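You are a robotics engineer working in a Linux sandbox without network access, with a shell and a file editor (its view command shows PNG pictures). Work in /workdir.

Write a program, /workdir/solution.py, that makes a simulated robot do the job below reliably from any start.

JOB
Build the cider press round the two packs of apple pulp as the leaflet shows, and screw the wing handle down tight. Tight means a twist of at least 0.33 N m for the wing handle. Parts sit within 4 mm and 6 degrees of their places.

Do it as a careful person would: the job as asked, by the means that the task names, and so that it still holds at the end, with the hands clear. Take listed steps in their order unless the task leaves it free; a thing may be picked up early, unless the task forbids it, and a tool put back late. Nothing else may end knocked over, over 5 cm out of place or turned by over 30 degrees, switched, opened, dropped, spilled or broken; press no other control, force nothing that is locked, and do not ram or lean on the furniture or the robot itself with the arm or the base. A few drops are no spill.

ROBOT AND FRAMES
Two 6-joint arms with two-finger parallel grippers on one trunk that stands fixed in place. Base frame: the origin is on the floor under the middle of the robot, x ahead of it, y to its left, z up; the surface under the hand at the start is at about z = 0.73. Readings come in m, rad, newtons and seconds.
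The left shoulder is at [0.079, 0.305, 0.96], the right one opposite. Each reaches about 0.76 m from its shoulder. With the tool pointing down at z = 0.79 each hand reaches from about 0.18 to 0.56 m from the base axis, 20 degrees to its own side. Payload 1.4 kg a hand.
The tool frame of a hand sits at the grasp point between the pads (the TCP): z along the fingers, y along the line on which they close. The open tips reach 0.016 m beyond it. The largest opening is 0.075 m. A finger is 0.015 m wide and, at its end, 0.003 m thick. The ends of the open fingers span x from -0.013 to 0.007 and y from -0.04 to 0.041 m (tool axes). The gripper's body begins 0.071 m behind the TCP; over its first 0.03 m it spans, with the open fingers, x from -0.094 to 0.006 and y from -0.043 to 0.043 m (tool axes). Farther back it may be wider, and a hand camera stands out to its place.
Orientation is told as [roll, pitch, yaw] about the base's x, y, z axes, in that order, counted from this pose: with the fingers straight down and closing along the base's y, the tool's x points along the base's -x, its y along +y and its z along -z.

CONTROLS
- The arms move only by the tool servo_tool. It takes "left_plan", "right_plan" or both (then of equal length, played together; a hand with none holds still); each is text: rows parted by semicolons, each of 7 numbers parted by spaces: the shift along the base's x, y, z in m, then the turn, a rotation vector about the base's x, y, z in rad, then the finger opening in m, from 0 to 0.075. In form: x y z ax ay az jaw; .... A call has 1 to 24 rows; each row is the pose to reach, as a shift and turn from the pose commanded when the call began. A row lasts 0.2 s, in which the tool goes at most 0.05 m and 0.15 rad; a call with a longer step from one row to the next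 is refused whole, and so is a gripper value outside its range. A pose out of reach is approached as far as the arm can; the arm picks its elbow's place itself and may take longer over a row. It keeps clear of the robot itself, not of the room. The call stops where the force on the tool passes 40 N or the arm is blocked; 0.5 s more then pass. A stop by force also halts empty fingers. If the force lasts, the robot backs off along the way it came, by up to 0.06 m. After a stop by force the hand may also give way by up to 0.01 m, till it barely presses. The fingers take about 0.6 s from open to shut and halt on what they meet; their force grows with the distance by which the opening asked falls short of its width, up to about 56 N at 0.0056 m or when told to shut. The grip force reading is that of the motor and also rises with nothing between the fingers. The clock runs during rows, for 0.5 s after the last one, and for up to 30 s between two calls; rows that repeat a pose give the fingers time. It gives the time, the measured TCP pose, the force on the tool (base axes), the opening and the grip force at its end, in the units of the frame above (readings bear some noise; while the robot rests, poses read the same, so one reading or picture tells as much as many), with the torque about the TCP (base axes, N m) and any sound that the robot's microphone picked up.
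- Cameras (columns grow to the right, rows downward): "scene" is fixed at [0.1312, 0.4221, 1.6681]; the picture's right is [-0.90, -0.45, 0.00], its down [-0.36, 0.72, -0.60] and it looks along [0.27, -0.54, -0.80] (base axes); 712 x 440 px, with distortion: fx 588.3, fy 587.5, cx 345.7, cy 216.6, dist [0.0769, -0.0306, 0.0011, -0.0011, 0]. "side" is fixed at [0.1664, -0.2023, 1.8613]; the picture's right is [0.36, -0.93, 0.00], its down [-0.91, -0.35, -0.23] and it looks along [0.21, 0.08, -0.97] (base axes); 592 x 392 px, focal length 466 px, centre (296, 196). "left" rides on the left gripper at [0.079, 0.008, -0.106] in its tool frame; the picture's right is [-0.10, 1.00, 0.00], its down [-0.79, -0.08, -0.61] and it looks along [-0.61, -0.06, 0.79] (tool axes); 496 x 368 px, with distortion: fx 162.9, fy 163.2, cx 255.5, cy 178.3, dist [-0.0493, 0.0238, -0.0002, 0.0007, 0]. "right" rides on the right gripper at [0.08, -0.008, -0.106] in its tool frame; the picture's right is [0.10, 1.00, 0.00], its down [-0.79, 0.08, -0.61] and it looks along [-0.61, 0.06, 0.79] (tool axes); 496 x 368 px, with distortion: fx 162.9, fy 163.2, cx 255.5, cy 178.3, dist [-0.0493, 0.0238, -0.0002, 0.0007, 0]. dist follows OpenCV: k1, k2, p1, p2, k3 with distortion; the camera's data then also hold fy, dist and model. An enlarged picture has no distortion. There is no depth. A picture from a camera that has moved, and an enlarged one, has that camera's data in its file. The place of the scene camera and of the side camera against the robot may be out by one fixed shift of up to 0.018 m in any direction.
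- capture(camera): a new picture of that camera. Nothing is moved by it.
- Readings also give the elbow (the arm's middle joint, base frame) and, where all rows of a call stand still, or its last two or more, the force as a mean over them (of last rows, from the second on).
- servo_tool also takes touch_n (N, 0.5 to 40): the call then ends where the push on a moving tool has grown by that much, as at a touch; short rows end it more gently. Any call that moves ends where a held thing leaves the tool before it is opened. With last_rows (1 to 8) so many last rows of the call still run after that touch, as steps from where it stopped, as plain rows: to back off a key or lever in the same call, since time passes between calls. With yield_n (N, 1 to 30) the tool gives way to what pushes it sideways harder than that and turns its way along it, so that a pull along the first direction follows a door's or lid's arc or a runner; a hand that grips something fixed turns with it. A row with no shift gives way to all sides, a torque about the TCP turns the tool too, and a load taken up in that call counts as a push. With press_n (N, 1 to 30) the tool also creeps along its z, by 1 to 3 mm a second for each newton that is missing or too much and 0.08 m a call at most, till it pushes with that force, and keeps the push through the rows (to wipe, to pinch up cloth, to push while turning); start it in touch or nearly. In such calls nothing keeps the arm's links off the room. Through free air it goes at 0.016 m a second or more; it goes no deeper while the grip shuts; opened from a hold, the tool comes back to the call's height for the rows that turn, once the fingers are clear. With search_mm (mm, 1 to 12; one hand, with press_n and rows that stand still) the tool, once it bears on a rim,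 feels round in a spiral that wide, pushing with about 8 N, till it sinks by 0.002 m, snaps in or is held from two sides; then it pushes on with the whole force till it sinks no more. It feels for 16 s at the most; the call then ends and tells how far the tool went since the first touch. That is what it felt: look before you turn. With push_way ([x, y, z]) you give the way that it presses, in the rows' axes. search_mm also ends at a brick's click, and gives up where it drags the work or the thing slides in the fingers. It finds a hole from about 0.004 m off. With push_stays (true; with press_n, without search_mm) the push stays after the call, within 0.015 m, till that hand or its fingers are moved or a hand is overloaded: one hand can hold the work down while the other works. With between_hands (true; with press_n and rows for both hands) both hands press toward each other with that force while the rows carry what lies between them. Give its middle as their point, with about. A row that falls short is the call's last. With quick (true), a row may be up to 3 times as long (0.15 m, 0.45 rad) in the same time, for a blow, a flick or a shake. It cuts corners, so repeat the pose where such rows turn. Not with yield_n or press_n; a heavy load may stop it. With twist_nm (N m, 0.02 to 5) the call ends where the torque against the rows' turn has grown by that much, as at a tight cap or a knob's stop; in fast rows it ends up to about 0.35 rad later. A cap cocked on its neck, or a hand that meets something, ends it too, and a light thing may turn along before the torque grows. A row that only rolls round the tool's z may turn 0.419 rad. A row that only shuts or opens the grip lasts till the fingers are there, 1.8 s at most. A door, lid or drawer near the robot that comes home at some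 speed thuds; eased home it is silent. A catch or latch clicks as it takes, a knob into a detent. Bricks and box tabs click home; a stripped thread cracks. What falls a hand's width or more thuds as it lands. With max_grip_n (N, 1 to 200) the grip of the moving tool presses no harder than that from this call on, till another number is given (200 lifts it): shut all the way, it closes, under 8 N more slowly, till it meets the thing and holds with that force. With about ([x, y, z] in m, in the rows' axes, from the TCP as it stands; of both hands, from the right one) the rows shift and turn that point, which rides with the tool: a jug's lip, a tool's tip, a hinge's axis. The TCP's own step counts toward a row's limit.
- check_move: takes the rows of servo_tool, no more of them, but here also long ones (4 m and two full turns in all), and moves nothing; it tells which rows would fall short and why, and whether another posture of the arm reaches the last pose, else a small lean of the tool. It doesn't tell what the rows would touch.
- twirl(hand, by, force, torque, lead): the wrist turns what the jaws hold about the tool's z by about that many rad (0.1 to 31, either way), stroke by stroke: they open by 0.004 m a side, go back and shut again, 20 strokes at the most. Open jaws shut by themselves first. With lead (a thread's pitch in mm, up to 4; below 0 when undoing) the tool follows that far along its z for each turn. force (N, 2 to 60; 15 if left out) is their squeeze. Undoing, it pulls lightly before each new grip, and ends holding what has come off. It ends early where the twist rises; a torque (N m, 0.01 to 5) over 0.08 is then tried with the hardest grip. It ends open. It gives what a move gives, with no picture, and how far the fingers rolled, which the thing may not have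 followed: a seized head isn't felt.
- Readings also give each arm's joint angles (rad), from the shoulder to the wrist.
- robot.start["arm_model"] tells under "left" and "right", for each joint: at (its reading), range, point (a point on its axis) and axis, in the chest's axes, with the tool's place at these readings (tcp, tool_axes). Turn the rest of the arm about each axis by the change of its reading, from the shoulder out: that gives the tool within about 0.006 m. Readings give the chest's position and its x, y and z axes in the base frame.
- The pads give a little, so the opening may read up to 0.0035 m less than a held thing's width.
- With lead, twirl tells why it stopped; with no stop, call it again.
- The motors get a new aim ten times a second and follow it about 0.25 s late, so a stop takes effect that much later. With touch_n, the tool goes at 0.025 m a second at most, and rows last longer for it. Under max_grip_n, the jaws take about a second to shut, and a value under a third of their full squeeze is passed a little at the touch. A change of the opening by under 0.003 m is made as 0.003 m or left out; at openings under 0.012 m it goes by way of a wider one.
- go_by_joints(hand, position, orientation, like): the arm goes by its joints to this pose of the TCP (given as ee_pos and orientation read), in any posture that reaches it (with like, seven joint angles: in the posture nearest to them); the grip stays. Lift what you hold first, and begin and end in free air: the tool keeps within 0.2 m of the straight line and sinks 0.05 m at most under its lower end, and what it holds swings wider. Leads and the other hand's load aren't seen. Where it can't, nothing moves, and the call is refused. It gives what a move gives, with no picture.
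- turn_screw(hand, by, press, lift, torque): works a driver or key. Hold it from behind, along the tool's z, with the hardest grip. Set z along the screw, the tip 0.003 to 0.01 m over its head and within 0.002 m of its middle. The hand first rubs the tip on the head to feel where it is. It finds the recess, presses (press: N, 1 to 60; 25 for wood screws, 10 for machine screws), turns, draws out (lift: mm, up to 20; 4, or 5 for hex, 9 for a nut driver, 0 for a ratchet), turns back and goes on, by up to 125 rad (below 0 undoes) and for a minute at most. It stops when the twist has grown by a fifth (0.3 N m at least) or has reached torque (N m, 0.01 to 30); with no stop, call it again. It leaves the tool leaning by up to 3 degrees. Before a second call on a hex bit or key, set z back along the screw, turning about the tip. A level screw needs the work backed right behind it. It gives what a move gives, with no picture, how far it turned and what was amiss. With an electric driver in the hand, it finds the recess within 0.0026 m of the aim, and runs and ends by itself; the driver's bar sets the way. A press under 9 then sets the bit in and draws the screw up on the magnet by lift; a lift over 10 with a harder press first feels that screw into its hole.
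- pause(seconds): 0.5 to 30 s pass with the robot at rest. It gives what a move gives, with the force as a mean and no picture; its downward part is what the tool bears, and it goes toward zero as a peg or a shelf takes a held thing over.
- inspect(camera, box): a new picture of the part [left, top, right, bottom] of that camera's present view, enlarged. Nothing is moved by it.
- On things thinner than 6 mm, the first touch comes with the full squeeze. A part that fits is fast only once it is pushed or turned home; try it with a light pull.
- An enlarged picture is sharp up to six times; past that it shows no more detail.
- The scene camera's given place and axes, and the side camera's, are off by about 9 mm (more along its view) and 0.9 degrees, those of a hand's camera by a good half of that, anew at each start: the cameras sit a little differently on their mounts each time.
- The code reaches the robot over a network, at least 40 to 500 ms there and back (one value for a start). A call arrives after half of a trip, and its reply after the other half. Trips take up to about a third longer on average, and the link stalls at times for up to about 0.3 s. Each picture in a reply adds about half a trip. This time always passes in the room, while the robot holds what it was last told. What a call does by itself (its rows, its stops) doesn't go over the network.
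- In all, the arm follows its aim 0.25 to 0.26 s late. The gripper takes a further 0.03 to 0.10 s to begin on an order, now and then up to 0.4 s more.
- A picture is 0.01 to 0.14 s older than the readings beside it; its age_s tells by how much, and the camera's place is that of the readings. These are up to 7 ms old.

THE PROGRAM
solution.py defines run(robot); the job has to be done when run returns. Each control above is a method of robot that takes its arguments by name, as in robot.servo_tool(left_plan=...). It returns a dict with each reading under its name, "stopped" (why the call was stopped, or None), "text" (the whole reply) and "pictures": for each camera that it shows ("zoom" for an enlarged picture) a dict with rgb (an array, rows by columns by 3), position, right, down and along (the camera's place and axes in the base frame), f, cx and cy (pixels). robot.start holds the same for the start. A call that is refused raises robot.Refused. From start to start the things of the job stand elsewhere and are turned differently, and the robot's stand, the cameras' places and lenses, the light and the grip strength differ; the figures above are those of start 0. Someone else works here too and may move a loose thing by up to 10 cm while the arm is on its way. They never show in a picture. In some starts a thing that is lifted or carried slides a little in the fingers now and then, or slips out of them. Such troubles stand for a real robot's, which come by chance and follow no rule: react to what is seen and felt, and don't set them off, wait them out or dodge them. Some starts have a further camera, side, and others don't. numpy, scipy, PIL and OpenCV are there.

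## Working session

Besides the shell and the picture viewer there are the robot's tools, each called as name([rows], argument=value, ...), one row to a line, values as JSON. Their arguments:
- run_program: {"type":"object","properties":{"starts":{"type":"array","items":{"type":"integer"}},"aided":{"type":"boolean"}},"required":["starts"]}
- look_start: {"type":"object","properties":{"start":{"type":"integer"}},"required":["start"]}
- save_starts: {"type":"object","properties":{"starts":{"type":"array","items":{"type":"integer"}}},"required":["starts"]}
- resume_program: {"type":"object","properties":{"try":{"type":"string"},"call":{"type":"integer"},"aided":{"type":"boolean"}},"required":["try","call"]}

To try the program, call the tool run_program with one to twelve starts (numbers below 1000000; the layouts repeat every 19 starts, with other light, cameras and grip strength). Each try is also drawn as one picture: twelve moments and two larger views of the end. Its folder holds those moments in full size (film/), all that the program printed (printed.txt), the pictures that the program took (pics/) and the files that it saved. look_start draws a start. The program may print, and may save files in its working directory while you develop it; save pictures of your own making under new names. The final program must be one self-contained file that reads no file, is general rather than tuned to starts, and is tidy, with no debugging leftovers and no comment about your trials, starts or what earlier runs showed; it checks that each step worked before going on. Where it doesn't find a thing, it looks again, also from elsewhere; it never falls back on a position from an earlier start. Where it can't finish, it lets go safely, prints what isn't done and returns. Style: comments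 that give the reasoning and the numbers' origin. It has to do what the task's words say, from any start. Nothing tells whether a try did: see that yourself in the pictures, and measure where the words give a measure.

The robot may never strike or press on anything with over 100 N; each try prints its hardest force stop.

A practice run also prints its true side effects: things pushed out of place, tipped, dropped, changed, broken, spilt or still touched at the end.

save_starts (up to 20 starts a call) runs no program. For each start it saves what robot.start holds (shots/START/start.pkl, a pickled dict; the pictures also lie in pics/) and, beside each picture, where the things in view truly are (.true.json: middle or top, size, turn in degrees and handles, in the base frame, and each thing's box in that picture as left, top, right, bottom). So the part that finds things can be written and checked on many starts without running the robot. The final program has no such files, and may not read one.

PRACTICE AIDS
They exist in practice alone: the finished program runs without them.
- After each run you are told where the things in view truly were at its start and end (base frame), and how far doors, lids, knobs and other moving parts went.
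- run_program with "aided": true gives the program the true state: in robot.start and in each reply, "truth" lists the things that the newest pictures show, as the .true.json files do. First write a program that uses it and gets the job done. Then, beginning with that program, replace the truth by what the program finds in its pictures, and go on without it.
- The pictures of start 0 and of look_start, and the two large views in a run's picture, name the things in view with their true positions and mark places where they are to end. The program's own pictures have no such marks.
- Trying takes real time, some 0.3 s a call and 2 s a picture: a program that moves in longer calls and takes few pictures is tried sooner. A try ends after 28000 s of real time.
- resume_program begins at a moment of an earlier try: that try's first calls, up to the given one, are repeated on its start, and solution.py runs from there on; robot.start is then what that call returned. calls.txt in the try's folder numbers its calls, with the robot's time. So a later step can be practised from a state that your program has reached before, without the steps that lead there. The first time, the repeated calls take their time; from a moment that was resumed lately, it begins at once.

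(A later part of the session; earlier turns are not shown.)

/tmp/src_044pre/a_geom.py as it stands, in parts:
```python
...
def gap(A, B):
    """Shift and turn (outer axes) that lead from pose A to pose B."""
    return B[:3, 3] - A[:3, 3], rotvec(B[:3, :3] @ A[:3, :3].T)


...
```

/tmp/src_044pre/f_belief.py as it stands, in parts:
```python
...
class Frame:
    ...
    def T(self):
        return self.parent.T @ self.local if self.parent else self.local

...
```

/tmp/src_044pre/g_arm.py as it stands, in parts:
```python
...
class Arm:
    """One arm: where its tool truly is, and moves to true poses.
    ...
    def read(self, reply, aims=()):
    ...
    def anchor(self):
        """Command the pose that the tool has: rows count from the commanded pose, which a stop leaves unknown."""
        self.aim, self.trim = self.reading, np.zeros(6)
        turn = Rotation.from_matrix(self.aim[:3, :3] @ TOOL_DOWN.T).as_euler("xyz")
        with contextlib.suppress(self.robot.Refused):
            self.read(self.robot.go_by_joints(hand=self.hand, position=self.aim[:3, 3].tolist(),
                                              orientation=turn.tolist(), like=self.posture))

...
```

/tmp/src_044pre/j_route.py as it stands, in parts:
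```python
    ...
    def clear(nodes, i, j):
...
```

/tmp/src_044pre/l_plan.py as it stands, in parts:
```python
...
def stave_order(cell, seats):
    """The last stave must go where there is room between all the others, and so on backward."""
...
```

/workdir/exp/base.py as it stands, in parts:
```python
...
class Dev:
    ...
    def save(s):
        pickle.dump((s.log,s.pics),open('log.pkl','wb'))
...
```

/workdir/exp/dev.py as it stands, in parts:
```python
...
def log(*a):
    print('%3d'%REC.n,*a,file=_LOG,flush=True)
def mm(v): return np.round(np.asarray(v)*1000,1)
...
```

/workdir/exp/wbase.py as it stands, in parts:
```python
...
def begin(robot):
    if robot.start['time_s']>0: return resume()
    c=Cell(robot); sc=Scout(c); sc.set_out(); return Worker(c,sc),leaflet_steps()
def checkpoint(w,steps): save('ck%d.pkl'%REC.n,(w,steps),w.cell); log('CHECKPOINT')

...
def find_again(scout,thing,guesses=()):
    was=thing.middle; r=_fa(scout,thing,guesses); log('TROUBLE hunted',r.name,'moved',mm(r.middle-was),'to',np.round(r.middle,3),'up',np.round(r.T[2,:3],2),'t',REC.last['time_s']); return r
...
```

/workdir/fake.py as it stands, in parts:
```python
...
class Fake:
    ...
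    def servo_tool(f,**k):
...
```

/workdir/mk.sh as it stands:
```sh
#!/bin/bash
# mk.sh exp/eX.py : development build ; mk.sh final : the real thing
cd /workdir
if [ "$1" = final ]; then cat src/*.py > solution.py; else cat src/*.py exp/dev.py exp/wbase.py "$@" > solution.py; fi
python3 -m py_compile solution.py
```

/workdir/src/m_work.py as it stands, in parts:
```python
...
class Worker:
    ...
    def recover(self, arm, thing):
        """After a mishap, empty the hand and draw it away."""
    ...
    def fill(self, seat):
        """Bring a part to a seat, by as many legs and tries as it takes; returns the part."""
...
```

```bash
cd /workdir && cat src/l_plan.py
```

```text
# ------------------------------------------------------------------ planning
STRETCH = 0.25    # rad of reserve; with less, the arm is so nearly stretched that it pushes hard for a small error


class Seat:
    """Where a part belongs, as a pose in the pan's frame.

    `entry` is the height over that pose at which the part meets what guides it,
    and `drops` are the heights from which it may be let go.
    """

    def __init__(self, name, z, entry, drops, yaw=0.0, out=0.0):
        self.name, self.entry, self.drops = name, entry, drops
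        self.local = pose(rz(yaw), rz(yaw) @ [out, 0, z])
        # It arrives over its place, and a little farther out if it has to stand beside something.
        self.aside = 0.012 * self.local[:3, 0] * (name in ("pack", "stave", "plate"))
        self.rise = 0.014 + (SPINDLE_TOP - z if name == "hoop" else entry)


def leaflet_steps():
    """The seats of the leaflet's steps 2 to 8. Heights follow from stacking the parts on the pan's floor."""
    walls, hoop, plates = SLOT_TOP - PAN_FLOOR, PAN_FLOOR + STAVE[2] - HOOP_LIP, PAN_FLOOR + PACK_H
    block = plates + PLATE_H
    collar = block + BLOCK_H
    return [[Seat("pack", PAN_FLOOR, walls, [0.001, 0.005], a) for a in (0, math.pi)],
            [Seat("stave", PAN_FLOOR, walls, [0.001, 0.005, 0.009], (k + 0.5) * math.pi / 4, SLOT_R) for k in range(8)],
            [Seat("hoop", hoop, HOOP_LIP, [0.001, 0.005])],
            [Seat("plate", plates, hoop + HOOP_H - plates, [0.001, 0.004, 0.007, 0.012], a) for a in (0, math.pi)],
            [Seat("block", block, SPINDLE_TOP - block, [0.001, 0.008, 0.016])],
            [Seat("collar", collar, SPINDLE_TOP - collar, [0.001, 0.008, 0.016])],
            [Seat("wing", SPINDLE_TOP - 0.005, 0.005, [0.0])]]


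def tightness(gaps):
    """The cost of passing that close to something; the hands are known to about a millimetre."""
    return np.where(gaps > 0.001, 2 * (1 - gaps / 0.008) ** 2, np.inf)


class Station:
    """A place where a part is taken or left, and what each arm's grips cost there.

    The part has the pose `local` in `base` (None: the base frame), or any of its
    `turns` from there. It comes and goes by way of the shift `lift`, and may be
    let go from the heights `drops`; at the height `entry` it meets what guides it. At
    first only the arm's reach is reckoned with; `examine` then tells what the obstacles leave.
    """

    def __init__(self, thing, base, local, obstacles, lift, drops=(0.0,), tolls=0.0, turns=None, entry=0.0, seat=None):
        self.thing, self.base, self.local, self.entry, self.seat = thing, base, local, entry, seat
        self.obstacles, self.lift, self.drops = obstacles, lift, drops
        self.turns = thing.kind.turns if turns is None else turns
        self.tolls = np.broadcast_to(tolls, len(self.turns))
        self.tools, self.widths, self.tables, self.ways = thing.kind.tools, thing.kind.widths, {}, {}

    def as_held(self, arm):
        """The call of an arm that has the part in its fingers already; None if that grip won't do here."""
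        station = copy.copy(self)
        station.tools, station.widths = inv(self.thing.local)[None], np.array([arm.opening + 0.001])
        station.tables, station.ways = {}, {}
        station.examine(arm)
        return Call(station, arm, 0) if np.isfinite(station.costs(arm)[0]) else None

    @property
    def T(self):
        return self.base.T @ self.local if self.base else self.local

    def table(self, arm):
        """The costs [turn, grip]."""
        if arm not in self.tables:
            tools = (self.T @ self.turns)[:, None] @ self.tools
            reserve = np.minimum(arm.solve(tools)[1], arm.solve(shifted(tools, self.lift))[1])
            lowest = (tools[..., 2, :3] @ HAND_HULL.T).min(2) + tools[..., 2, 3] + self.drops[-1]
            reserve[(tools[..., 2, 2] > 0.3) | (lowest < TABLE_Z + 0.004)] = 0
            costs = 2 * np.maximum(1 - reserve / 0.35, 0) ** 2 + 20 * np.maximum(0.15 - reserve, 0) + self.tolls[:, None]
            self.tables[arm] = np.where(reserve > 0.05, costs, np.inf)
        return self.tables[arm]

    def costs(self, arm):
        # The obstacles are likely to add something.
        return self.table(arm).min(0) + 0.4 * (arm not in self.ways)

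    def examine(self, arm):
        """Find for each grip the best opening, height of release and way off, and what they cost."""
        table = self.table(arm)
        turn, grip = np.nonzero(np.isfinite(table))
        tools, widths = self.T @ self.turns[turn] @ self.tools[grip], self.widths[grip]

        def cost_of(rows, shifts, openings, part_stays=True):
            costs, parts = np.zeros(len(rows)), self.T @ self.turns[turn[rows]]
            for shift in shifts:
                q, reserve = arm.solve(shifted(tools[rows], shift))
                costs[reserve < 0.03] = np.inf
                if (left := np.isfinite(costs)).any():
                    gaps = arm.room(q[left], openings[left], self.obstacles, 0.008)
                    for shape, poses in hand_bodies(arm.tool_at(q[left]), openings[left]) * part_stays:
                        gaps = np.minimum(gaps, clearance(shape, poses, self.thing.shape, parts[left], 0.008))
                    costs[left] = np.maximum(costs[left], tightness(gaps))
            return costs

        best, drop, opening = np.full(len(grip), np.inf), np.zeros(len(grip)), widths.copy()
        rows = np.arange(len(grip))
        rows = rows[np.isfinite(cost_of(rows, [self.drops[-1] * UP], widths + 0.007))]
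        for height, (spare, extra) in itertools.product(self.drops, ((0.022, 0), (0.013, 0.1), (0.007, 0.2))):
            todo = rows[best[rows] > extra + 60 * height]
            wide = np.minimum(widths[todo] + spare, 0.075)
            costs = cost_of(todo, [height * UP], wide) + extra + 60 * height
            better = costs < best[todo]
            best[todo[better]], drop[todo[better]], opening[todo[better]] = costs[better], height, wide[better]
        best[rows] += 0.5 * cost_of(rows, [self.lift[2] * UP / 2, self.lift], widths[rows], False)
        # Open fingers come and go along themselves, or from above.
        passage, off = np.full(len(grip), np.inf), np.zeros((len(grip), 3))
        for extra, way in ((0, -0.05 * tools[:, :3, 2]), (0.15, np.tile(0.045 * UP, (len(grip), 1)))):
            todo = np.nonzero(np.isfinite(best) & (passage > extra))[0]
            low = drop[todo, None] * UP
            costs = 0.5 * cost_of(todo, [low + s * way[todo] for s in (0.25, 0.55, 1)], opening[todo]) + extra
            better = todo[costs < passage[todo]]
            passage[todo], off[better] = np.minimum(costs, passage[todo]), way[better]
        table[turn, grip] += best + passage
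        self.ways[arm] = {key: way for key, *way in zip(zip(turn, grip), drop, opening, off)}


def screwed(T, axis, angles):
    """The pose or poses T, turned down the thread round the point `axis` by each of the angles."""
    return np.array([shifted(turned(np.eye(4), -a * UP, axis), -PITCH * a / (2 * math.pi) * UP) @ T for a in angles])


class Thread(Station):
    """A place of the wing handle on the spindle; a grip is the better the farther the arm can follow it round."""

    def table(self, arm):
        if arm not in self.tables:
            table, tools = super().table(arm), (self.T @ self.turns)[:, None] @ self.tools
            free = arm.solve(screwed(tools, self.T[:3, 3], np.arange(0, 91, 15) * DEG))[1] > STRETCH
            table += np.tensordot([3, 2, 1, 0.5, 0.4, 0.2, 0.2], 1 - np.cumprod(free, 0), 1)
        return self.tables[arm]


class Call:
    """An arm's call at a station with one of the part's grips."""

    def __init__(self, station, arm, grip):
        turn = station.table(arm)[:, grip].argmin()
        self.station, self.arm, self.turn = station, arm, station.turns[turn]
        self.grip, self.width, self.cost = station.tools[grip], station.widths[grip], station.costs(arm)[grip]
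        self.drop, self.opening, self.off = station.ways[arm][turn, grip]

    @property
    def T(self):
        """The part's pose."""
        return self.station.T @ self.turn

    def tool(self, shift):
        """The tool's pose with the part, as it is held, at `shift` from its place."""
        return shifted(self.T, shift) @ inv(self.station.thing.local)

    def height(self):
        return self.station.thing.middle[2] - apply(self.T, self.station.thing.shape.middle)[2]

    def postures(self):
        """The arm's postures at the station, lifted from it, and clear of it."""
        return self.arm.solve(shifted(self.T @ self.grip, [np.zeros(3), self.station.lift, self.off, self.off + 0.05 * UP]))[0]


def lift_of(cell, thing, T):
    """The shift that frees a part at the pose T: from the ground, from a groove or slot, or from the spindle."""
    place = apply(inv(cell.pan.T), T[:3, 3])
    if thing.name in ("hoop", "block", "collar", "wing") and norm(place[:2]) < 0.05:
        return UP * max(0.025, SPINDLE_TOP + 0.014 - place[2])
    return UP * (0.04 if thing.name == "stave" else 0.025)


def fallen(thing):
    return tilt_of(thing.T) > 35 * DEG


def way_out(cell, thing):
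    """The shift that frees a part where it is: straight up, unless something lies over it."""
    ways = np.array([lift_of(cell, thing, thing.T)] + [rz(a * DEG) @ [0.06, 0, z] for z in (0.04, 0.012) for a in range(0, 360, 20)])
    poses = shifted(thing.T, ways[:, None] * np.linspace(0.15, 1, 7)[:, None]).reshape(-1, 4, 4)
    gaps = room([(thing.shape, poses)], cell.obstacles(skip=[thing]), 0.005).reshape(len(ways), -1)
    return ways[0 if gaps[0].min() > -0.002 else np.argmax(3 * gaps.min(1) + gaps[:, -1])]


def source(cell, thing, toll=0.0):
    """The station at which a thing now is; of one that has fallen over, either end may come out on top."""
    turns, lift = (thing.kind.alike, way_out(cell, thing)) if fallen(thing) else (None, lift_of(cell, thing, thing.T))
    return Station(thing, thing, np.eye(4), cell.obstacles(skip=[thing]), lift, tolls=toll, turns=turns)


def goal(cell, thing, seat, obstacles, leeway=False):
    lift = seat.rise * UP + cell.pan.T[:3, :3] @ seat.aside
    sort, turns, tolls = Station, None, 0.0
    if seat.name == "wing":
        sort, turns = Thread, cell.kinds["collar"].turns
    if seat.name == "pack" and leeway:
        # The play round a pack allows a small turn and lean, which bring the wrist 2 cm nearer.
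        leans = [(0, 0), (0, 3.5), (0, -3.5), (2, 3.5), (2, -3.5)]
        turns = np.array([turned(np.eye(4), [0, -lean * DEG, yaw * DEG], [0.025, 0, 0.06]) for lean, yaw in leans])
        tolls = [0, 1, 1, 1.5, 1.5]
    return sort(thing, cell.pan, seat.local, obstacles, lift, seat.drops, tolls, turns, seat.entry, seat)


def level_places(cell, kind, up, span):
    """Poses, each with its base, in which a part rests wholly on a board, or on the table between the boards."""
    shape, rest, places = kind.shape, resting(kind.shape, up), []
    corners = np.vstack([apply(board.T, board.shape.corners)[:, :2] for board in cell.boards()])
    spots = level_grid((cell.front(), corners[:, 1].min()), corners.max(0), 0.015).reshape(-1, 2)
    for yaw in np.arange(0, span, 30):
        T = shifted(pose(rz(yaw * DEG)) @ rest, np.c_[spots, np.full(len(spots), TABLE_Z)])
        feet = apply(T, shape.points[apply(rest, shape.points)[:, 2] < 0.004])
        beyond = [(np.abs(apply(inv(board.T), feet))[..., :2] - board.shape.high[:2]).max(2) for board in cell.boards()]
        places.append((cell.pan, T[(np.min(beyond, (0, 2)) > 0.01) & (feet[..., 0].min(1) > cell.front() + 0.025)]))
        for board, out in zip(cell.boards(), beyond):
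            # The wide hoop stands firmly even with a part of it over the edge.
            on = shifted(T[out.max(1) < (0.03 if kind.name == "hoop" else -0.003)], (board.T[2, 3] + BOARD - TABLE_Z) * UP)
            places.append((board, on[clearance(shape, shifted(on, 0.012 * UP), board.shape, board.T, 0.01) >= 0.01]))
    return places


def rests(cell, thing, obstacles, up=None, drops=(0.001,), toll=1.2):
    """Stations at which a part may be left on level ground with its direction `up` upward, or else upright as it came."""
    grooved, up = up is None and thing.name == "stave", UP if up is None else up
    turns = thing.kind.alike[up @ thing.kind.alike[:, :3, :3] @ up > 0.999]
    if grooved:
        rack = cell.rack()
        places = [(rack, shifted(rack.T, [rack.T[:3, :3] @ [x, y, BOARD] for y in (-0.055, -0.02, 0.02, 0.055)])) for x in GROOVES]
    else:
        places = level_places(cell, thing.kind, up, 360 / len(turns))
    ground = [t.shape for t in cell.boards()] + [cell.fixtures[0][0]]
    stations, loose = [], [(shape, T) for shape, T in obstacles if shape not in ground]
    for base, poses in places:
        gaps = room([(thing.shape, poses)], loose, 0.03) if len(poses) else np.zeros(0)
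        # The roomiest ones, some way apart.
        while len(gaps) and gaps.max() > 0.01:
            T = poses[gaps.argmax()]
            lift = lift_of(cell, thing, T)
            stations.append(Station(thing, base, inv(base.T) @ T, obstacles, lift, drops, toll, turns, RAIL_H * grooved))
            gaps[np.linalg.norm(poses[:, :3, 3] - T[:3, 3], axis=1) < (0.02 if grooved else 0.06)] = 0
    return stations


def cheapest(arms, starts, between, ends, stops):
    """The cheapest way from one of `starts` to one of `ends`, by up to `stops` of the stations `between`.

    Returns its cost and its legs (station, station, arm, grip).
    """
    grips = starts[0].thing.kind.costs
    reached, best = [(0.0, [], station) for station in starts], (np.inf, [])
    for _ in range(stops + 1):
        onward = {}
        for arm in arms:
            leaving = np.array([cost + station.costs(arm) for cost, _, station in reached])
            first, held = leaving.argmin(0), leaving.min(0) + grips
            for station in between + ends:
                costs = held + station.costs(arm)
                grip = costs.argmin()
                if costs[grip] < onward.get(station, (np.inf,))[0]:
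                    _, legs, before = reached[first[grip]]
                    onward[station] = costs[grip], legs + [(before, station, arm, grip)]
        best = min([best] + [onward[end] for end in ends if end in onward], key=lambda way: way[0])
        if not (reached := [(*onward[station], station) for station in between if station in onward]):
            break
    return best


def best_way(cell, things, seat):
    """The cost and the legs of the best way to bring one of the things to a seat."""
    arms, best = list(cell.arms.values()), (np.inf, [])
    # Unless it is settled which of them goes, each stays in the way.
    obstacles = cell.obstacles(skip=things * (len(things) == 1))
    # The nearest ones had better go first, so that the others needn't be carried over them.
    distances = np.array([norm(thing.middle - cell.pan.T[:3, 3]) for thing in things])
    starts = [source(cell, thing, toll) for thing, toll in zip(things, 6 * (distances - distances.min()))]
    for stops in (0, 2):
        ends = [goal(cell, things[0], seat, obstacles, leeway=stops > 0)]
        between = rests(cell, things[0], obstacles) if stops else []
        if stops and len(things) == 1 and fallen(things[0]):
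            # It may first have to be laid down again, turned another way.
            up = things[0].T[2, :3]
            between += rests(cell, things[0], obstacles, np.sign(up) * (np.abs(up) == np.abs(up).max()), (0.002, 0.007))
            if things[0].name == "stave":
                # The wrist can't always roll far enough for a groove; on its end alone a stave falls if it leans by 4 degrees.
                between += rests(cell, things[0], obstacles, UP, (0.0,), 3.0)
        for _ in range(120):
            cost, legs = cheapest(arms, starts, between, ends, stops)
            unsure = [(station, arm) for *stations, arm, _ in legs for station in stations if arm not in station.ways]
            if not unsure:
                best = cost, legs
                break
            station, arm = min(unsure, key=lambda one: one[0] in between)
            station.examine(arm)
        # Setting down costs more than this.
        if best[0] < 3.5:
            break
    return best


def plan(cell, things, seat, begun):
    """The next leg, as two calls, on the way of one of the things to a seat; None if there is none.

    What lies in the seat has to go first. What is `begun` or has been dropped goes first if it can; else the others make room for it.
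    """
    entering = shifted(cell.pan.T @ seat.local, np.outer([0, seat.rise], UP))
    things = [t for t in things if clearance(t.shape, entering, t.shape, t.T, 0.001).min() < 0] or things
    things = [t for t in things if not on_flat_side(t)]
    urgent = [t for t in things if t is begun or (t.name == "stave" and fallen(t))]
    others = [t for t in things if t not in urgent]
    for groups in ([[t] for t in urgent], [others] * (len(others) > 1), [[t] for t in others]):
        _, legs = min((best_way(cell, group, seat) for group in groups), key=lambda way: way[0], default=(0, []))
        if legs:
            first, second, arm, grip = legs[0]
            second.thing = first.thing
            return Call(first, arm, grip), Call(second, arm, grip)
    return None


def stave_order(cell, seats):
    """The last stave must go where there is room between all the others, and so on backward."""
    stave = next(t for t in cell.things if t.name == "stave" and not t.fitted)
    order, left = [], list(seats)
    while left:
        costs = []
        for seat in left:
            others = [(stave.shape, cell.pan.T @ other.local) for other in left if other is not seat]
            station = goal(cell, stave, seat, cell.obstacles() + others)
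            for arm in cell.arms.values():
                station.examine(arm)
            costs.append(min((station.costs(arm) + stave.kind.costs).min() for arm in cell.arms.values()))
        easy = [left[k] for k in np.argsort(costs) if costs[k] <= min(costs) + 0.5]
        order, left = easy[::-1] + order, [seat for seat in left if seat not in easy]
    return order
```

```bash
cd /workdir && cat src/g_arm.py; sed -n '/^def travel/,/^def /p' src/j_route.py; cat exp/dev.py
```

```text
# ---------------------------------------------------------------------- arms
class Trouble(Exception):
    """A step did not go as planned."""


def room(bodies, obstacles, cap=0.012):
    """For each pose of the moving bodies, the least gap to the obstacles, up to `cap`."""
    boxes = np.array([apply(T, shape.corners) for shape, T in obstacles])
    # The robot itself stops an arm that comes within about 15 mm of the other.
    berths = np.array([0.015 * (shape in MARGINS) for shape, _ in obstacles])
    gaps = np.full(len(bodies[0][1]), cap)
    for shape, poses in bodies:
        extra, box = MARGINS.get(shape, 0.0) + berths, apply(poses, shape.corners)
        lows, highs = boxes.min(1) - cap - extra[:, None], boxes.max(1) + cap + extra[:, None]
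        near = ((box.min(1)[:, None] < highs) & (box.max(1)[:, None] > lows)).all(2)
        for k in np.nonzero(near.any(0))[0]:
            rows = np.nonzero(near[:, k] & (gaps > 0))[0]
            if len(rows):
                gaps[rows] = np.minimum(gaps[rows], clearance(shape, poses[rows], *obstacles[k], cap + extra[k]) - extra[k])
    return gaps


class Arm:
    """One arm: where its tool truly is, and moves to true poses.

    The true joint angles are the read ones plus fixed offsets (the task gives 2
    to 6 degrees at the tool) plus a sag in proportion to the weight's lever about
    each joint; the swivel, which no weight bears on, lags by its backlash instead.
    The whole arm also stands a little shifted and tilted. What is left
    is play, a twist of the tool that fades as it moves. The read angles in turn
    trail the aim as springs do, and by their friction.
    """

    PLAY = spread6(0.9, 0.17)
    GIVE = 1 / np.array([80, 80, 80, 11, 10, 10])    # rad per N m, from how far the joints trail under a known weight
    FRICTION = np.array([2, 5.5, 3.3, 2.5, 3.1, 2.4]) / 1000    # rad, half of what a joint's lag changes by as it turns back
    HAND_WEIGHT, HAND_CENTRE, BACKLASH = 9.0, np.array([-0.028, 0, -0.1]), 0.002

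    def __init__(self, robot, belief, hand):
        self.robot, self.belief, self.hand = robot, belief, hand
        # Offsets, sags, play and stand; means and spreads are from fitting this model to pictures of the pan.
        self.errors = np.r_[np.zeros(6), self.BACKLASH, 0.03, 0.01, 0.05, 0.11, 0.1, np.zeros(12)]
        offsets, sags = [0.012, 0.015, 0.015, 0.065, 0.04, 0.04], [0.0006, 0.015, 0.025, 0.04, 0.04, 0.07]
        self.trim, self.swivel = np.zeros(6), 0.0
        self.slot = belief.enrol(self, np.r_[offsets, sags, self.PLAY, spread6(4, [0.3, 0.7, 0.05])])
        self.foot = pose(None, [SWIVEL_X, SIDE[hand] * SWIVEL_Y, SHOULDER_Z])
        self.reading = self.held = None
        self.load = 0.0, np.zeros(3)    # the weight that the tool bears, and its centre
        self.read(robot.start)
        self.aim, self.jaw = self.reading, 0.075
        # At the start the TCP is only millimetres off its reading, so the shift all but cancels the offsets there.
        mix = np.eye(24)
        mix[18:21, :6] = -(adjoint(pose(None, -self.T[:3, 3])) @ joint_twists(hand, self.q))[:3]
        belief.cov[self.slot, self.slot] = mix @ belief.cov[self.slot, self.slot] @ mix.T

    def read(self, reply, aims=()):
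        self.posture = list(reply[self.hand + "_joint angles"])
        self.angles = joints_of(self.hand, self.posture)
        turn = Rotation.from_euler("xyz", reply[self.hand + "_orientation"]).as_matrix()
        # The pose and the joint angles are read with separate noise, so their mean is better than either.
        reading = blend(pose(turn @ TOOL_DOWN, reply[self.hand + "_ee_pos"]), fk(self.hand, self.angles), 0.4)
        self.opening = reply[self.hand + "_finger_gap"]
        self.force, self.torque = (np.array(reply[self.hand + key]) for key in ("_wrist_force", "_wrist_torque"))
        if self.reading is not None:
            shift, turn = gap(self.reading, reading)
            keep = math.exp(-norm(shift) / 0.08 - norm(turn) / 0.4 - 0.06 * (norm(shift) > 0.00025))
            play, cov = slice(self.slot.start + 12, self.slot.start + 18), self.belief.cov
            self.errors[12:18] *= keep
            cov[play] *= keep
            cov[:, play] *= keep
            cov[play, play] += np.diag(self.PLAY ** 2) * (1 - keep ** 2)
        self.reading = reading
        self.swing(ik(self.hand, np.array([*aims, reading]))[0][:, 0])
        self.levers = self.levers_at(self.angles)
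        self.residue = inv(fk(self.hand, self.angles)) @ reading
        self.correct(0)

    def swing(self, angles):
        """Follow the swivel's outer side through the motor's angles; it only moves once the backlash is taken up."""
        for angle in [*angles[np.abs(angles - angles[-1]) > 0.015], angles[-1]]:
            self.swivel = np.clip(self.swivel, angle - self.BACKLASH, angle + self.BACKLASH)
        self.slack = (self.swivel - angles[-1]) / self.BACKLASH

    def torques(self, q, force, point, twist=np.zeros(3)):
        """The joint torques with which `point` (tool frame) exerts a force and a twist (base axes)."""
        return joint_twists(self.hand, q).T @ np.r_[force, np.cross(apply(fk(self.hand, q), point), force) + twist]

    def levers_at(self, q):
        weight, centre = self.load
        levers = self.torques(q, -UP, self.HAND_CENTRE) + self.torques(q, -UP * weight / self.HAND_WEIGHT, centre)
        return np.r_[self.slack, levers[1:]]

    def correct(self, errors):
        self.errors = self.errors + errors
        self.q = self.angles + self.errors[:6] + self.errors[6:12] * self.levers
        self.stand = nudged(self.foot, self.errors[18:]) @ inv(self.foot)
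        self.T = nudged(self.tool_at(self.q) @ self.residue, self.errors[12:18])

    def jacobian(self):
        J, twists = np.zeros((6, len(self.belief.cov))), adjoint(self.stand) @ joint_twists(self.hand, self.q)
        J[:, self.slot] = np.c_[twists, twists * self.levers, adjoint(self.T), adjoint(self.stand @ self.foot)]
        return J

    def tool_at(self, q):
        return self.stand @ fk(self.hand, q)

    def solve(self, T):
        """The true joint angles for true tool poses, and their reserve."""
        return ik(self.hand, inv(self.stand) @ T, self.q - self.angles)

    def bodies(self, q=None, opening=None, tool=None):
        """Shapes and poses of the fingers, palm, camera and limbs, now or at other joint angles."""
        frames = self.stand @ links(self.hand, self.q if q is None else q)
        if tool is None:
            tool = self.T if q is None else frames[..., 6, :, :]
        return (hand_bodies(tool, self.opening if opening is None else opening)
                + [(shape, frames[..., joint, :, :]) for joint, shape in LIMBS])

    def room(self, q, opening, obstacles, cap, load=None):
        """For each posture, the least gap to the obstacles and to the arm's own root; `load` is a shape and its grip."""
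        bodies = self.bodies(q, np.broadcast_to(opening, len(q)))
        carried = [(load[0], bodies[2][1] @ load[1])] if load else []
        gaps = room(bodies + carried, obstacles, cap)
        for shape, poses in bodies[:4] + carried:
            for own in ((SHOULDER, self.stand @ links(self.hand, q)[:, 0]), bodies[4]):
                gaps = np.minimum(gaps, clearance(shape, poses, *own, cap))
        return gaps

    def command(self, q):
        """The joint aims that, but for friction, hold the load at the true angles q."""
        read = q - self.errors[:6] - self.errors[6:12] * self.levers_at(q - (self.q - self.angles))
        return read + self.GIVE * self.torques(q, UP * self.load[0], self.load[1])

    def aim_for(self, T, force=np.zeros(3), point=np.zeros(3), twist=np.zeros(3)):
        """The aim that has the tool at the true pose T, pushing with `force` at `point` and twisting."""
        q = self.solve(T)[0]
        return fk(self.hand, self.command(q) + self.trim + self.GIVE * self.torques(q, force, point, twist))

    def retrim(self):
        """In free air, put down to friction whatever the tool now trails its aim."""
        self.trim = np.clip(ik(self.hand, self.aim)[0] - self.command(self.solve(self.T)[0]), -0.04, 0.04)

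    def stale_trim(self):
        """The share of the trim that the last move's friction left, and that goes once the joints turn again."""
        return 0.65 * np.clip(self.trim, -2 * self.FRICTION, 2 * self.FRICTION)

    def run(self, aims):
        """Command a row for each of `aims`; returns why it stopped, or None."""
        for k in range(0, len(aims), 24):
            rows = [np.r_[np.concatenate(gap(self.aim, T)), self.jaw] for T in aims[k:k + 24]]
            plan = "; ".join(" ".join(f"{value:.5f}" for value in row) for row in rows)
            reply = self.robot.servo_tool(**{self.hand + "_plan": plan})
            self.read(reply, [] if reply["stopped"] else aims[k:k + 24])
            stopped = reply["stopped"] or ("out of reach" if f"{self.hand} hand out of reach" in reply["text"] else None)
            if stopped:
                self.anchor()
                return stopped
            self.aim = aims[k:k + 24][-1]
        return None

    def anchor(self):
        """Command the pose that the tool has: rows count from the commanded pose, which a stop leaves unknown."""
        self.aim, self.trim = self.reading, np.zeros(6)
        turn = Rotation.from_matrix(self.aim[:3, :3] @ TOOL_DOWN.T).as_euler("xyz")
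        with contextlib.suppress(self.robot.Refused):
            self.read(self.robot.go_by_joints(hand=self.hand, position=self.aim[:3, 3].tolist(),
                                              orientation=turn.tolist(), like=self.posture))

    def paced(self, aims, pace):
        """Rows from the present aim through `aims`, of at most `pace` m and 4 rad a metre of it, easing in and out."""
        aims = [self.aim, *aims]
        steps = [max(norm(d) / pace, norm(w) / min(0.14, 4 * pace + 0.02), 1e-6)
                 for d, w in map(gap, aims, aims[1:])]
        marks = np.r_[0, np.cumsum(steps)]
        n = math.ceil(marks[-1] + (1.0 if marks[-1] > 1 else 0))
        speed = np.ones(n)
        speed[[0, -1]] = 0.5 if n > 2 else 1
        rows = []
        for mark in np.cumsum(speed) / speed.sum() * marks[-1]:
            k = min(np.searchsorted(marks, mark) - 1, len(steps) - 1)
            rows.append(blend(aims[k], aims[k + 1], (mark - marks[k]) / steps[k]))
        return rows

    def move(self, aims, pace):
        # The wrist still creeps for some tenths of a second, which would spoil the next picture.
        stopped = self.run(self.paced(aims, pace) + [aims[-1]] * 2)
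        if stopped:
            raise Trouble(f"the {self.hand} arm was stopped: {stopped}")

    def follow(self, path, haste):
        """Go through true joint angles in free air; the less the haste, the less it cuts corners."""
        self.trim = np.zeros(6)
        self.move([fk(self.hand, self.command(q)) for q in path], haste * (0.03 if self.held else 0.042))

    def line(self, T, pace=0.015):
        """Go straight to the true pose T."""
        shift, turn = gap(self.T, T)
        n, steps = 1 + int(norm(shift) / 0.03 + norm(turn) / 0.2), self.solve(T)[0] - self.q
        # A joint that turns lags the way it now goes.
        self.trim += (1 - np.exp(-np.abs(steps) / 0.01)) * (self.FRICTION * np.sign(steps) - self.stale_trim())
        self.move([self.aim_for(blend(self.T, T, (k + 1) / n)) for k in range(n)], pace)

    def settle(self, T, within=0.0012, point=np.zeros(3)):
        """Go straight to T in free air, and on till `point` (tool frame) is `within` of its place."""
        # The joints stick and slip, so after four tries it makes do with less.
        for enough in [within] * 4 + [max(within, 0.002)] * 2 + [0.004]:
            self.retrim()
            if norm(apply(self.T, point) - apply(T, point)) < enough and norm(gap(self.T, T)[1]) < 8 * enough:
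                break
            self.line(T)
        if norm(apply(self.T, point) - apply(T, point)) > 0.005:
            raise Trouble(f"something holds the {self.hand} hand back")

    def fingers(self, opening):
        self.jaw = min(0.075, max(0.0, opening))
        self.run([self.aim] * 2)

    def release(self):
        """Count the hand as empty."""
        if self.held:
            self.held.attach(None)
        self.held, self.load = None, (0.0, np.zeros(3))


def travel(cell, arm, T):
    """Take the tool to the pose T, round whatever is in the way."""
    q, reserve = arm.solve(T)
    for margin in (0.014, 0.008, 0.004) if reserve > 0 else ():
        if path := route(cell, arm, q, margin):
            return arm.follow(path, margin / 0.014)
    raise Trouble(f"no free way for the {arm.hand} arm")


def good_postures(arm, merit):
import pickle, os, time, sys, traceback, io
np.set_printoptions(precision=4,suppress=True,linewidth=200)
_LOG=open('log.txt','w')
def log(*a):
    print('%3d'%REC.n,*a,file=_LOG,flush=True)
def mm(v): return np.round(np.asarray(v)*1000,1)
def dg(v): return np.round(np.asarray(v)/DEG,2)
class Rec:
    def __init__(s,robot):
        s.r=robot; s.start=robot.start; s.Refused=robot.Refused; s.n=0; s.f=open('rec.pkl','wb'); s.dump('start',{},robot.start); s.last=robot.start; s.truth=robot.start.get('truth')
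    def dump(s,name,k,r):
        r=dict(r); r['pictures']={c:{**p,'rgb':cv2.imencode('.png',p['rgb'])[1]} for c,p in r.get('pictures',{}).items()}
        pickle.dump((name,k,r),s.f); s.f.flush()
    def __getattr__(s,name):
        def f(**k):
            r=getattr(s.r,name)(**k); s.n+=1; s.dump(name,k,r); s.truth=r.get('truth',s.truth)
            extra=[l for l in r['text'].split('\n') if l and not l.startswith(('left_','right_','time_s','chest','picture','left joints allow','right joints allow'))]
            if name not in('capture','inspect','check_move'):
                s.last=r
                if r['stopped'] or extra: log('   >>',name,r['stopped'],extra)
            return r
        return f
# ---- checkpoints: the whole object graph, with code objects and shapes by name
exec(open('/workdir/exp/ckpt.py').read())
# ---- overlays
_OV={}
def _flush():
    os.makedirs('ov',exist_ok=True)
    for n,im in list(_OV.items()):
        cv2.imwrite('ov/%04d.jpg'%n,im,[1,85])
    _OV.clear()
_shoot=Cell.shoot
def shoot(self,camera,pts=None):
    _flush(); s=_shoot(self,camera,pts)
    if s: s.n=REC.n; _canvas(s)
    return s
def _canvas(s):
    if s.n not in _OV:
        im=cv2.imread('ov/%04d.jpg'%s.n) if os.path.exists('ov/%04d.jpg'%s.n) else None
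        if im is None:
            im=cv2.resize(s.view.rgb[:,:,::-1],None,fx=744/s.view.width,fy=744/s.view.width,interpolation=cv2.INTER_CUBIC); cv2.putText(im,'%d %s'%(s.n,s.name),(3,18),0,0.6,(0,255,255),2)
        _OV[s.n]=im
    return _OV[s.n]
Cell.shoot=shoot
_fit=Fit.__init__
def _fit_init(self,view,outline,X0,*a):
    _fit(self,view,outline,X0,*a); self.X0=X0; self.px=outline.place(self.pose)[0]
Fit.__init__=_fit_init
_track=Cell.track
def track(self,shot,thing,*a,**k):
    fit=_track(self,shot,thing,*a,**k)
    if fit:
        t=twist_of(inv(fit.X0)@fit.pose); log('  see',shot.n,shot.name,thing.name,'q%.2f n%.0f s%.0f'%(fit.quality,fit.stretches,fit.surprise),mm(t[:3]),dg(t[3:]),'' if fit.good else 'BAD')
        im=_canvas(shot)
        for p in (fit.px+.5)*744/shot.view.width-.5: cv2.circle(im,(int(p[0]*16),int(p[1]*16)),10,(0,255,0) if fit.good else (255,0,255),-1,cv2.LINE_AA,4)
    return fit
Cell.track=track
NAMES={'oak stave':'stave','pack of apple pulp':'pack','half round plate':'plate','basket hoop':'hoop','bridge block':'block','thrust collar':'collar'}
def true_things(s):
    import json,glob
    d={}
    for f in glob.glob(f'/workdir/shots/{s%19}/pics/*.true.json'):
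        for t in json.load(open(f))['things']: d[(t['name'],tuple(t['centre']))]=t
    return list(d.values())
def run(robot):
    global REC
    REC=Rec(robot); s=int(os.getcwd().split('start')[-1].split('_')[0])
    try: main(REC,s)
    except Exception:
        log(traceback.format_exc()); print(traceback.format_exc()[-600:])
    _flush()
```

```bash
cd /workdir && cat > exp/w3.py <<'EOF'
# drop test: the fingers are opened on the way, to practise the recovery
_DROP={}
_run=Arm.run
def run_(arm,aims):
    if not (arm.held and _DROP): return _run(arm,aims)
    if _DROP['skip']>0: _DROP['skip']-=1; return _run(arm,aims)
    r=max(1,int(_DROP['share']*(len(aims)-3))); _DROP.clear()
    if r>20:
        if st:=_run(arm,aims[:r-20]): return st
        aims=aims[r-20:]; r=20
    rows=[np.r_[np.concatenate(gap(arm.aim,T)),arm.jaw if k<r else min(0.075,arm.opening+0.008)] for k,T in enumerate(aims[:r+2])]
    reply=arm.robot.servo_tool(**{arm.hand+'_plan':'; '.join(' '.join('%.5f'%v for v in row) for row in rows)})
    arm.read(reply); arm.aim=aims[:r+2][-1]
    if reply['stopped']: arm.anchor()
    arm.jaw=0.0; _run(arm,[arm.aim]*2)
    log('TROUBLE DROPPED',arm.held.name,'row',r,'from',np.round(arm.held.middle,3),'up',np.round(arm.held.T[2,:3],2),'gap',mm(arm.opening))
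    save('ck%d.pkl'%REC.n,(WW,STEPS,arm,arm.held),WW.cell)
    return 'dropped'
Arm.run=run_
def main(robot,s):
    global WW,STEPS
    rng=np.random.default_rng(s)
    w,steps,*held=begin(robot); WW,STEPS=w,steps; out=[]
    if held:
        arm,thing=held; w.doubtful=[]
        w.recover(arm,thing); find_again(w.scout,thing)
    while steps:
        if steps[0][0].name=='stave' and len(steps[0])==8 and not held: steps[0]=stave_order(w.cell,steps[0])
        seat=steps[0][0]; checkpoint(w,steps)
        test=rng.random()<CHANCE.get(seat.name,0.8) and not held
        if test:
            lift=rng.random()<0.25
            _DROP.update(skip=0 if lift else 1,share=rng.uniform(0.5,1) if lift else rng.random())
        try:
            w.fill(seat); out+=[seat.name]*test
        except Trouble as e:
            log('TROUBLE UNRECOVERED',seat.name,e); out+=[seat.name+' LOST']; checkpoint(w,steps)
            if seat.name in ('plate','block'): break
            if seat.name=='pack': del steps[3:]
            del steps[0][1:]
        steps[0].pop(0)
        if not steps[0]: steps.pop(0)
    print(out,w.doubtful,REC.n)
CHANCE={'stave':0.4,'pack':0.5}
EOF
./mk.sh exp/w3.py; tail -n +13 dm/sh2.txt; pkill -f s5.py; cp -r src /tmp/src_052
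```

```text
TypeError: can't multiply sequence by non-int of type 'numpy.bool'
88 76_57_pack [ 0.62  -0.086  0.754] up [-0.99 -0.13  0.1 ] table | right after 3 213s
238 77_56_pack [ 0.315 -0.141  0.75 ] up [ 1.  0. -0.] table | FAIL after 8 238s
262 78_58_pack [0.447 0.048 0.749] up [-0.99 -0.14  0.  ] table | FAIL after 8 329s
585 83_56_pack [0.45  0.294 0.755] up [-0.86  0.51  0.04] table | right after 3 195s
587 83_56_pack [0.526 0.285 0.775] up [-0.76 -0.6   0.23] table | right after 5 215s
```

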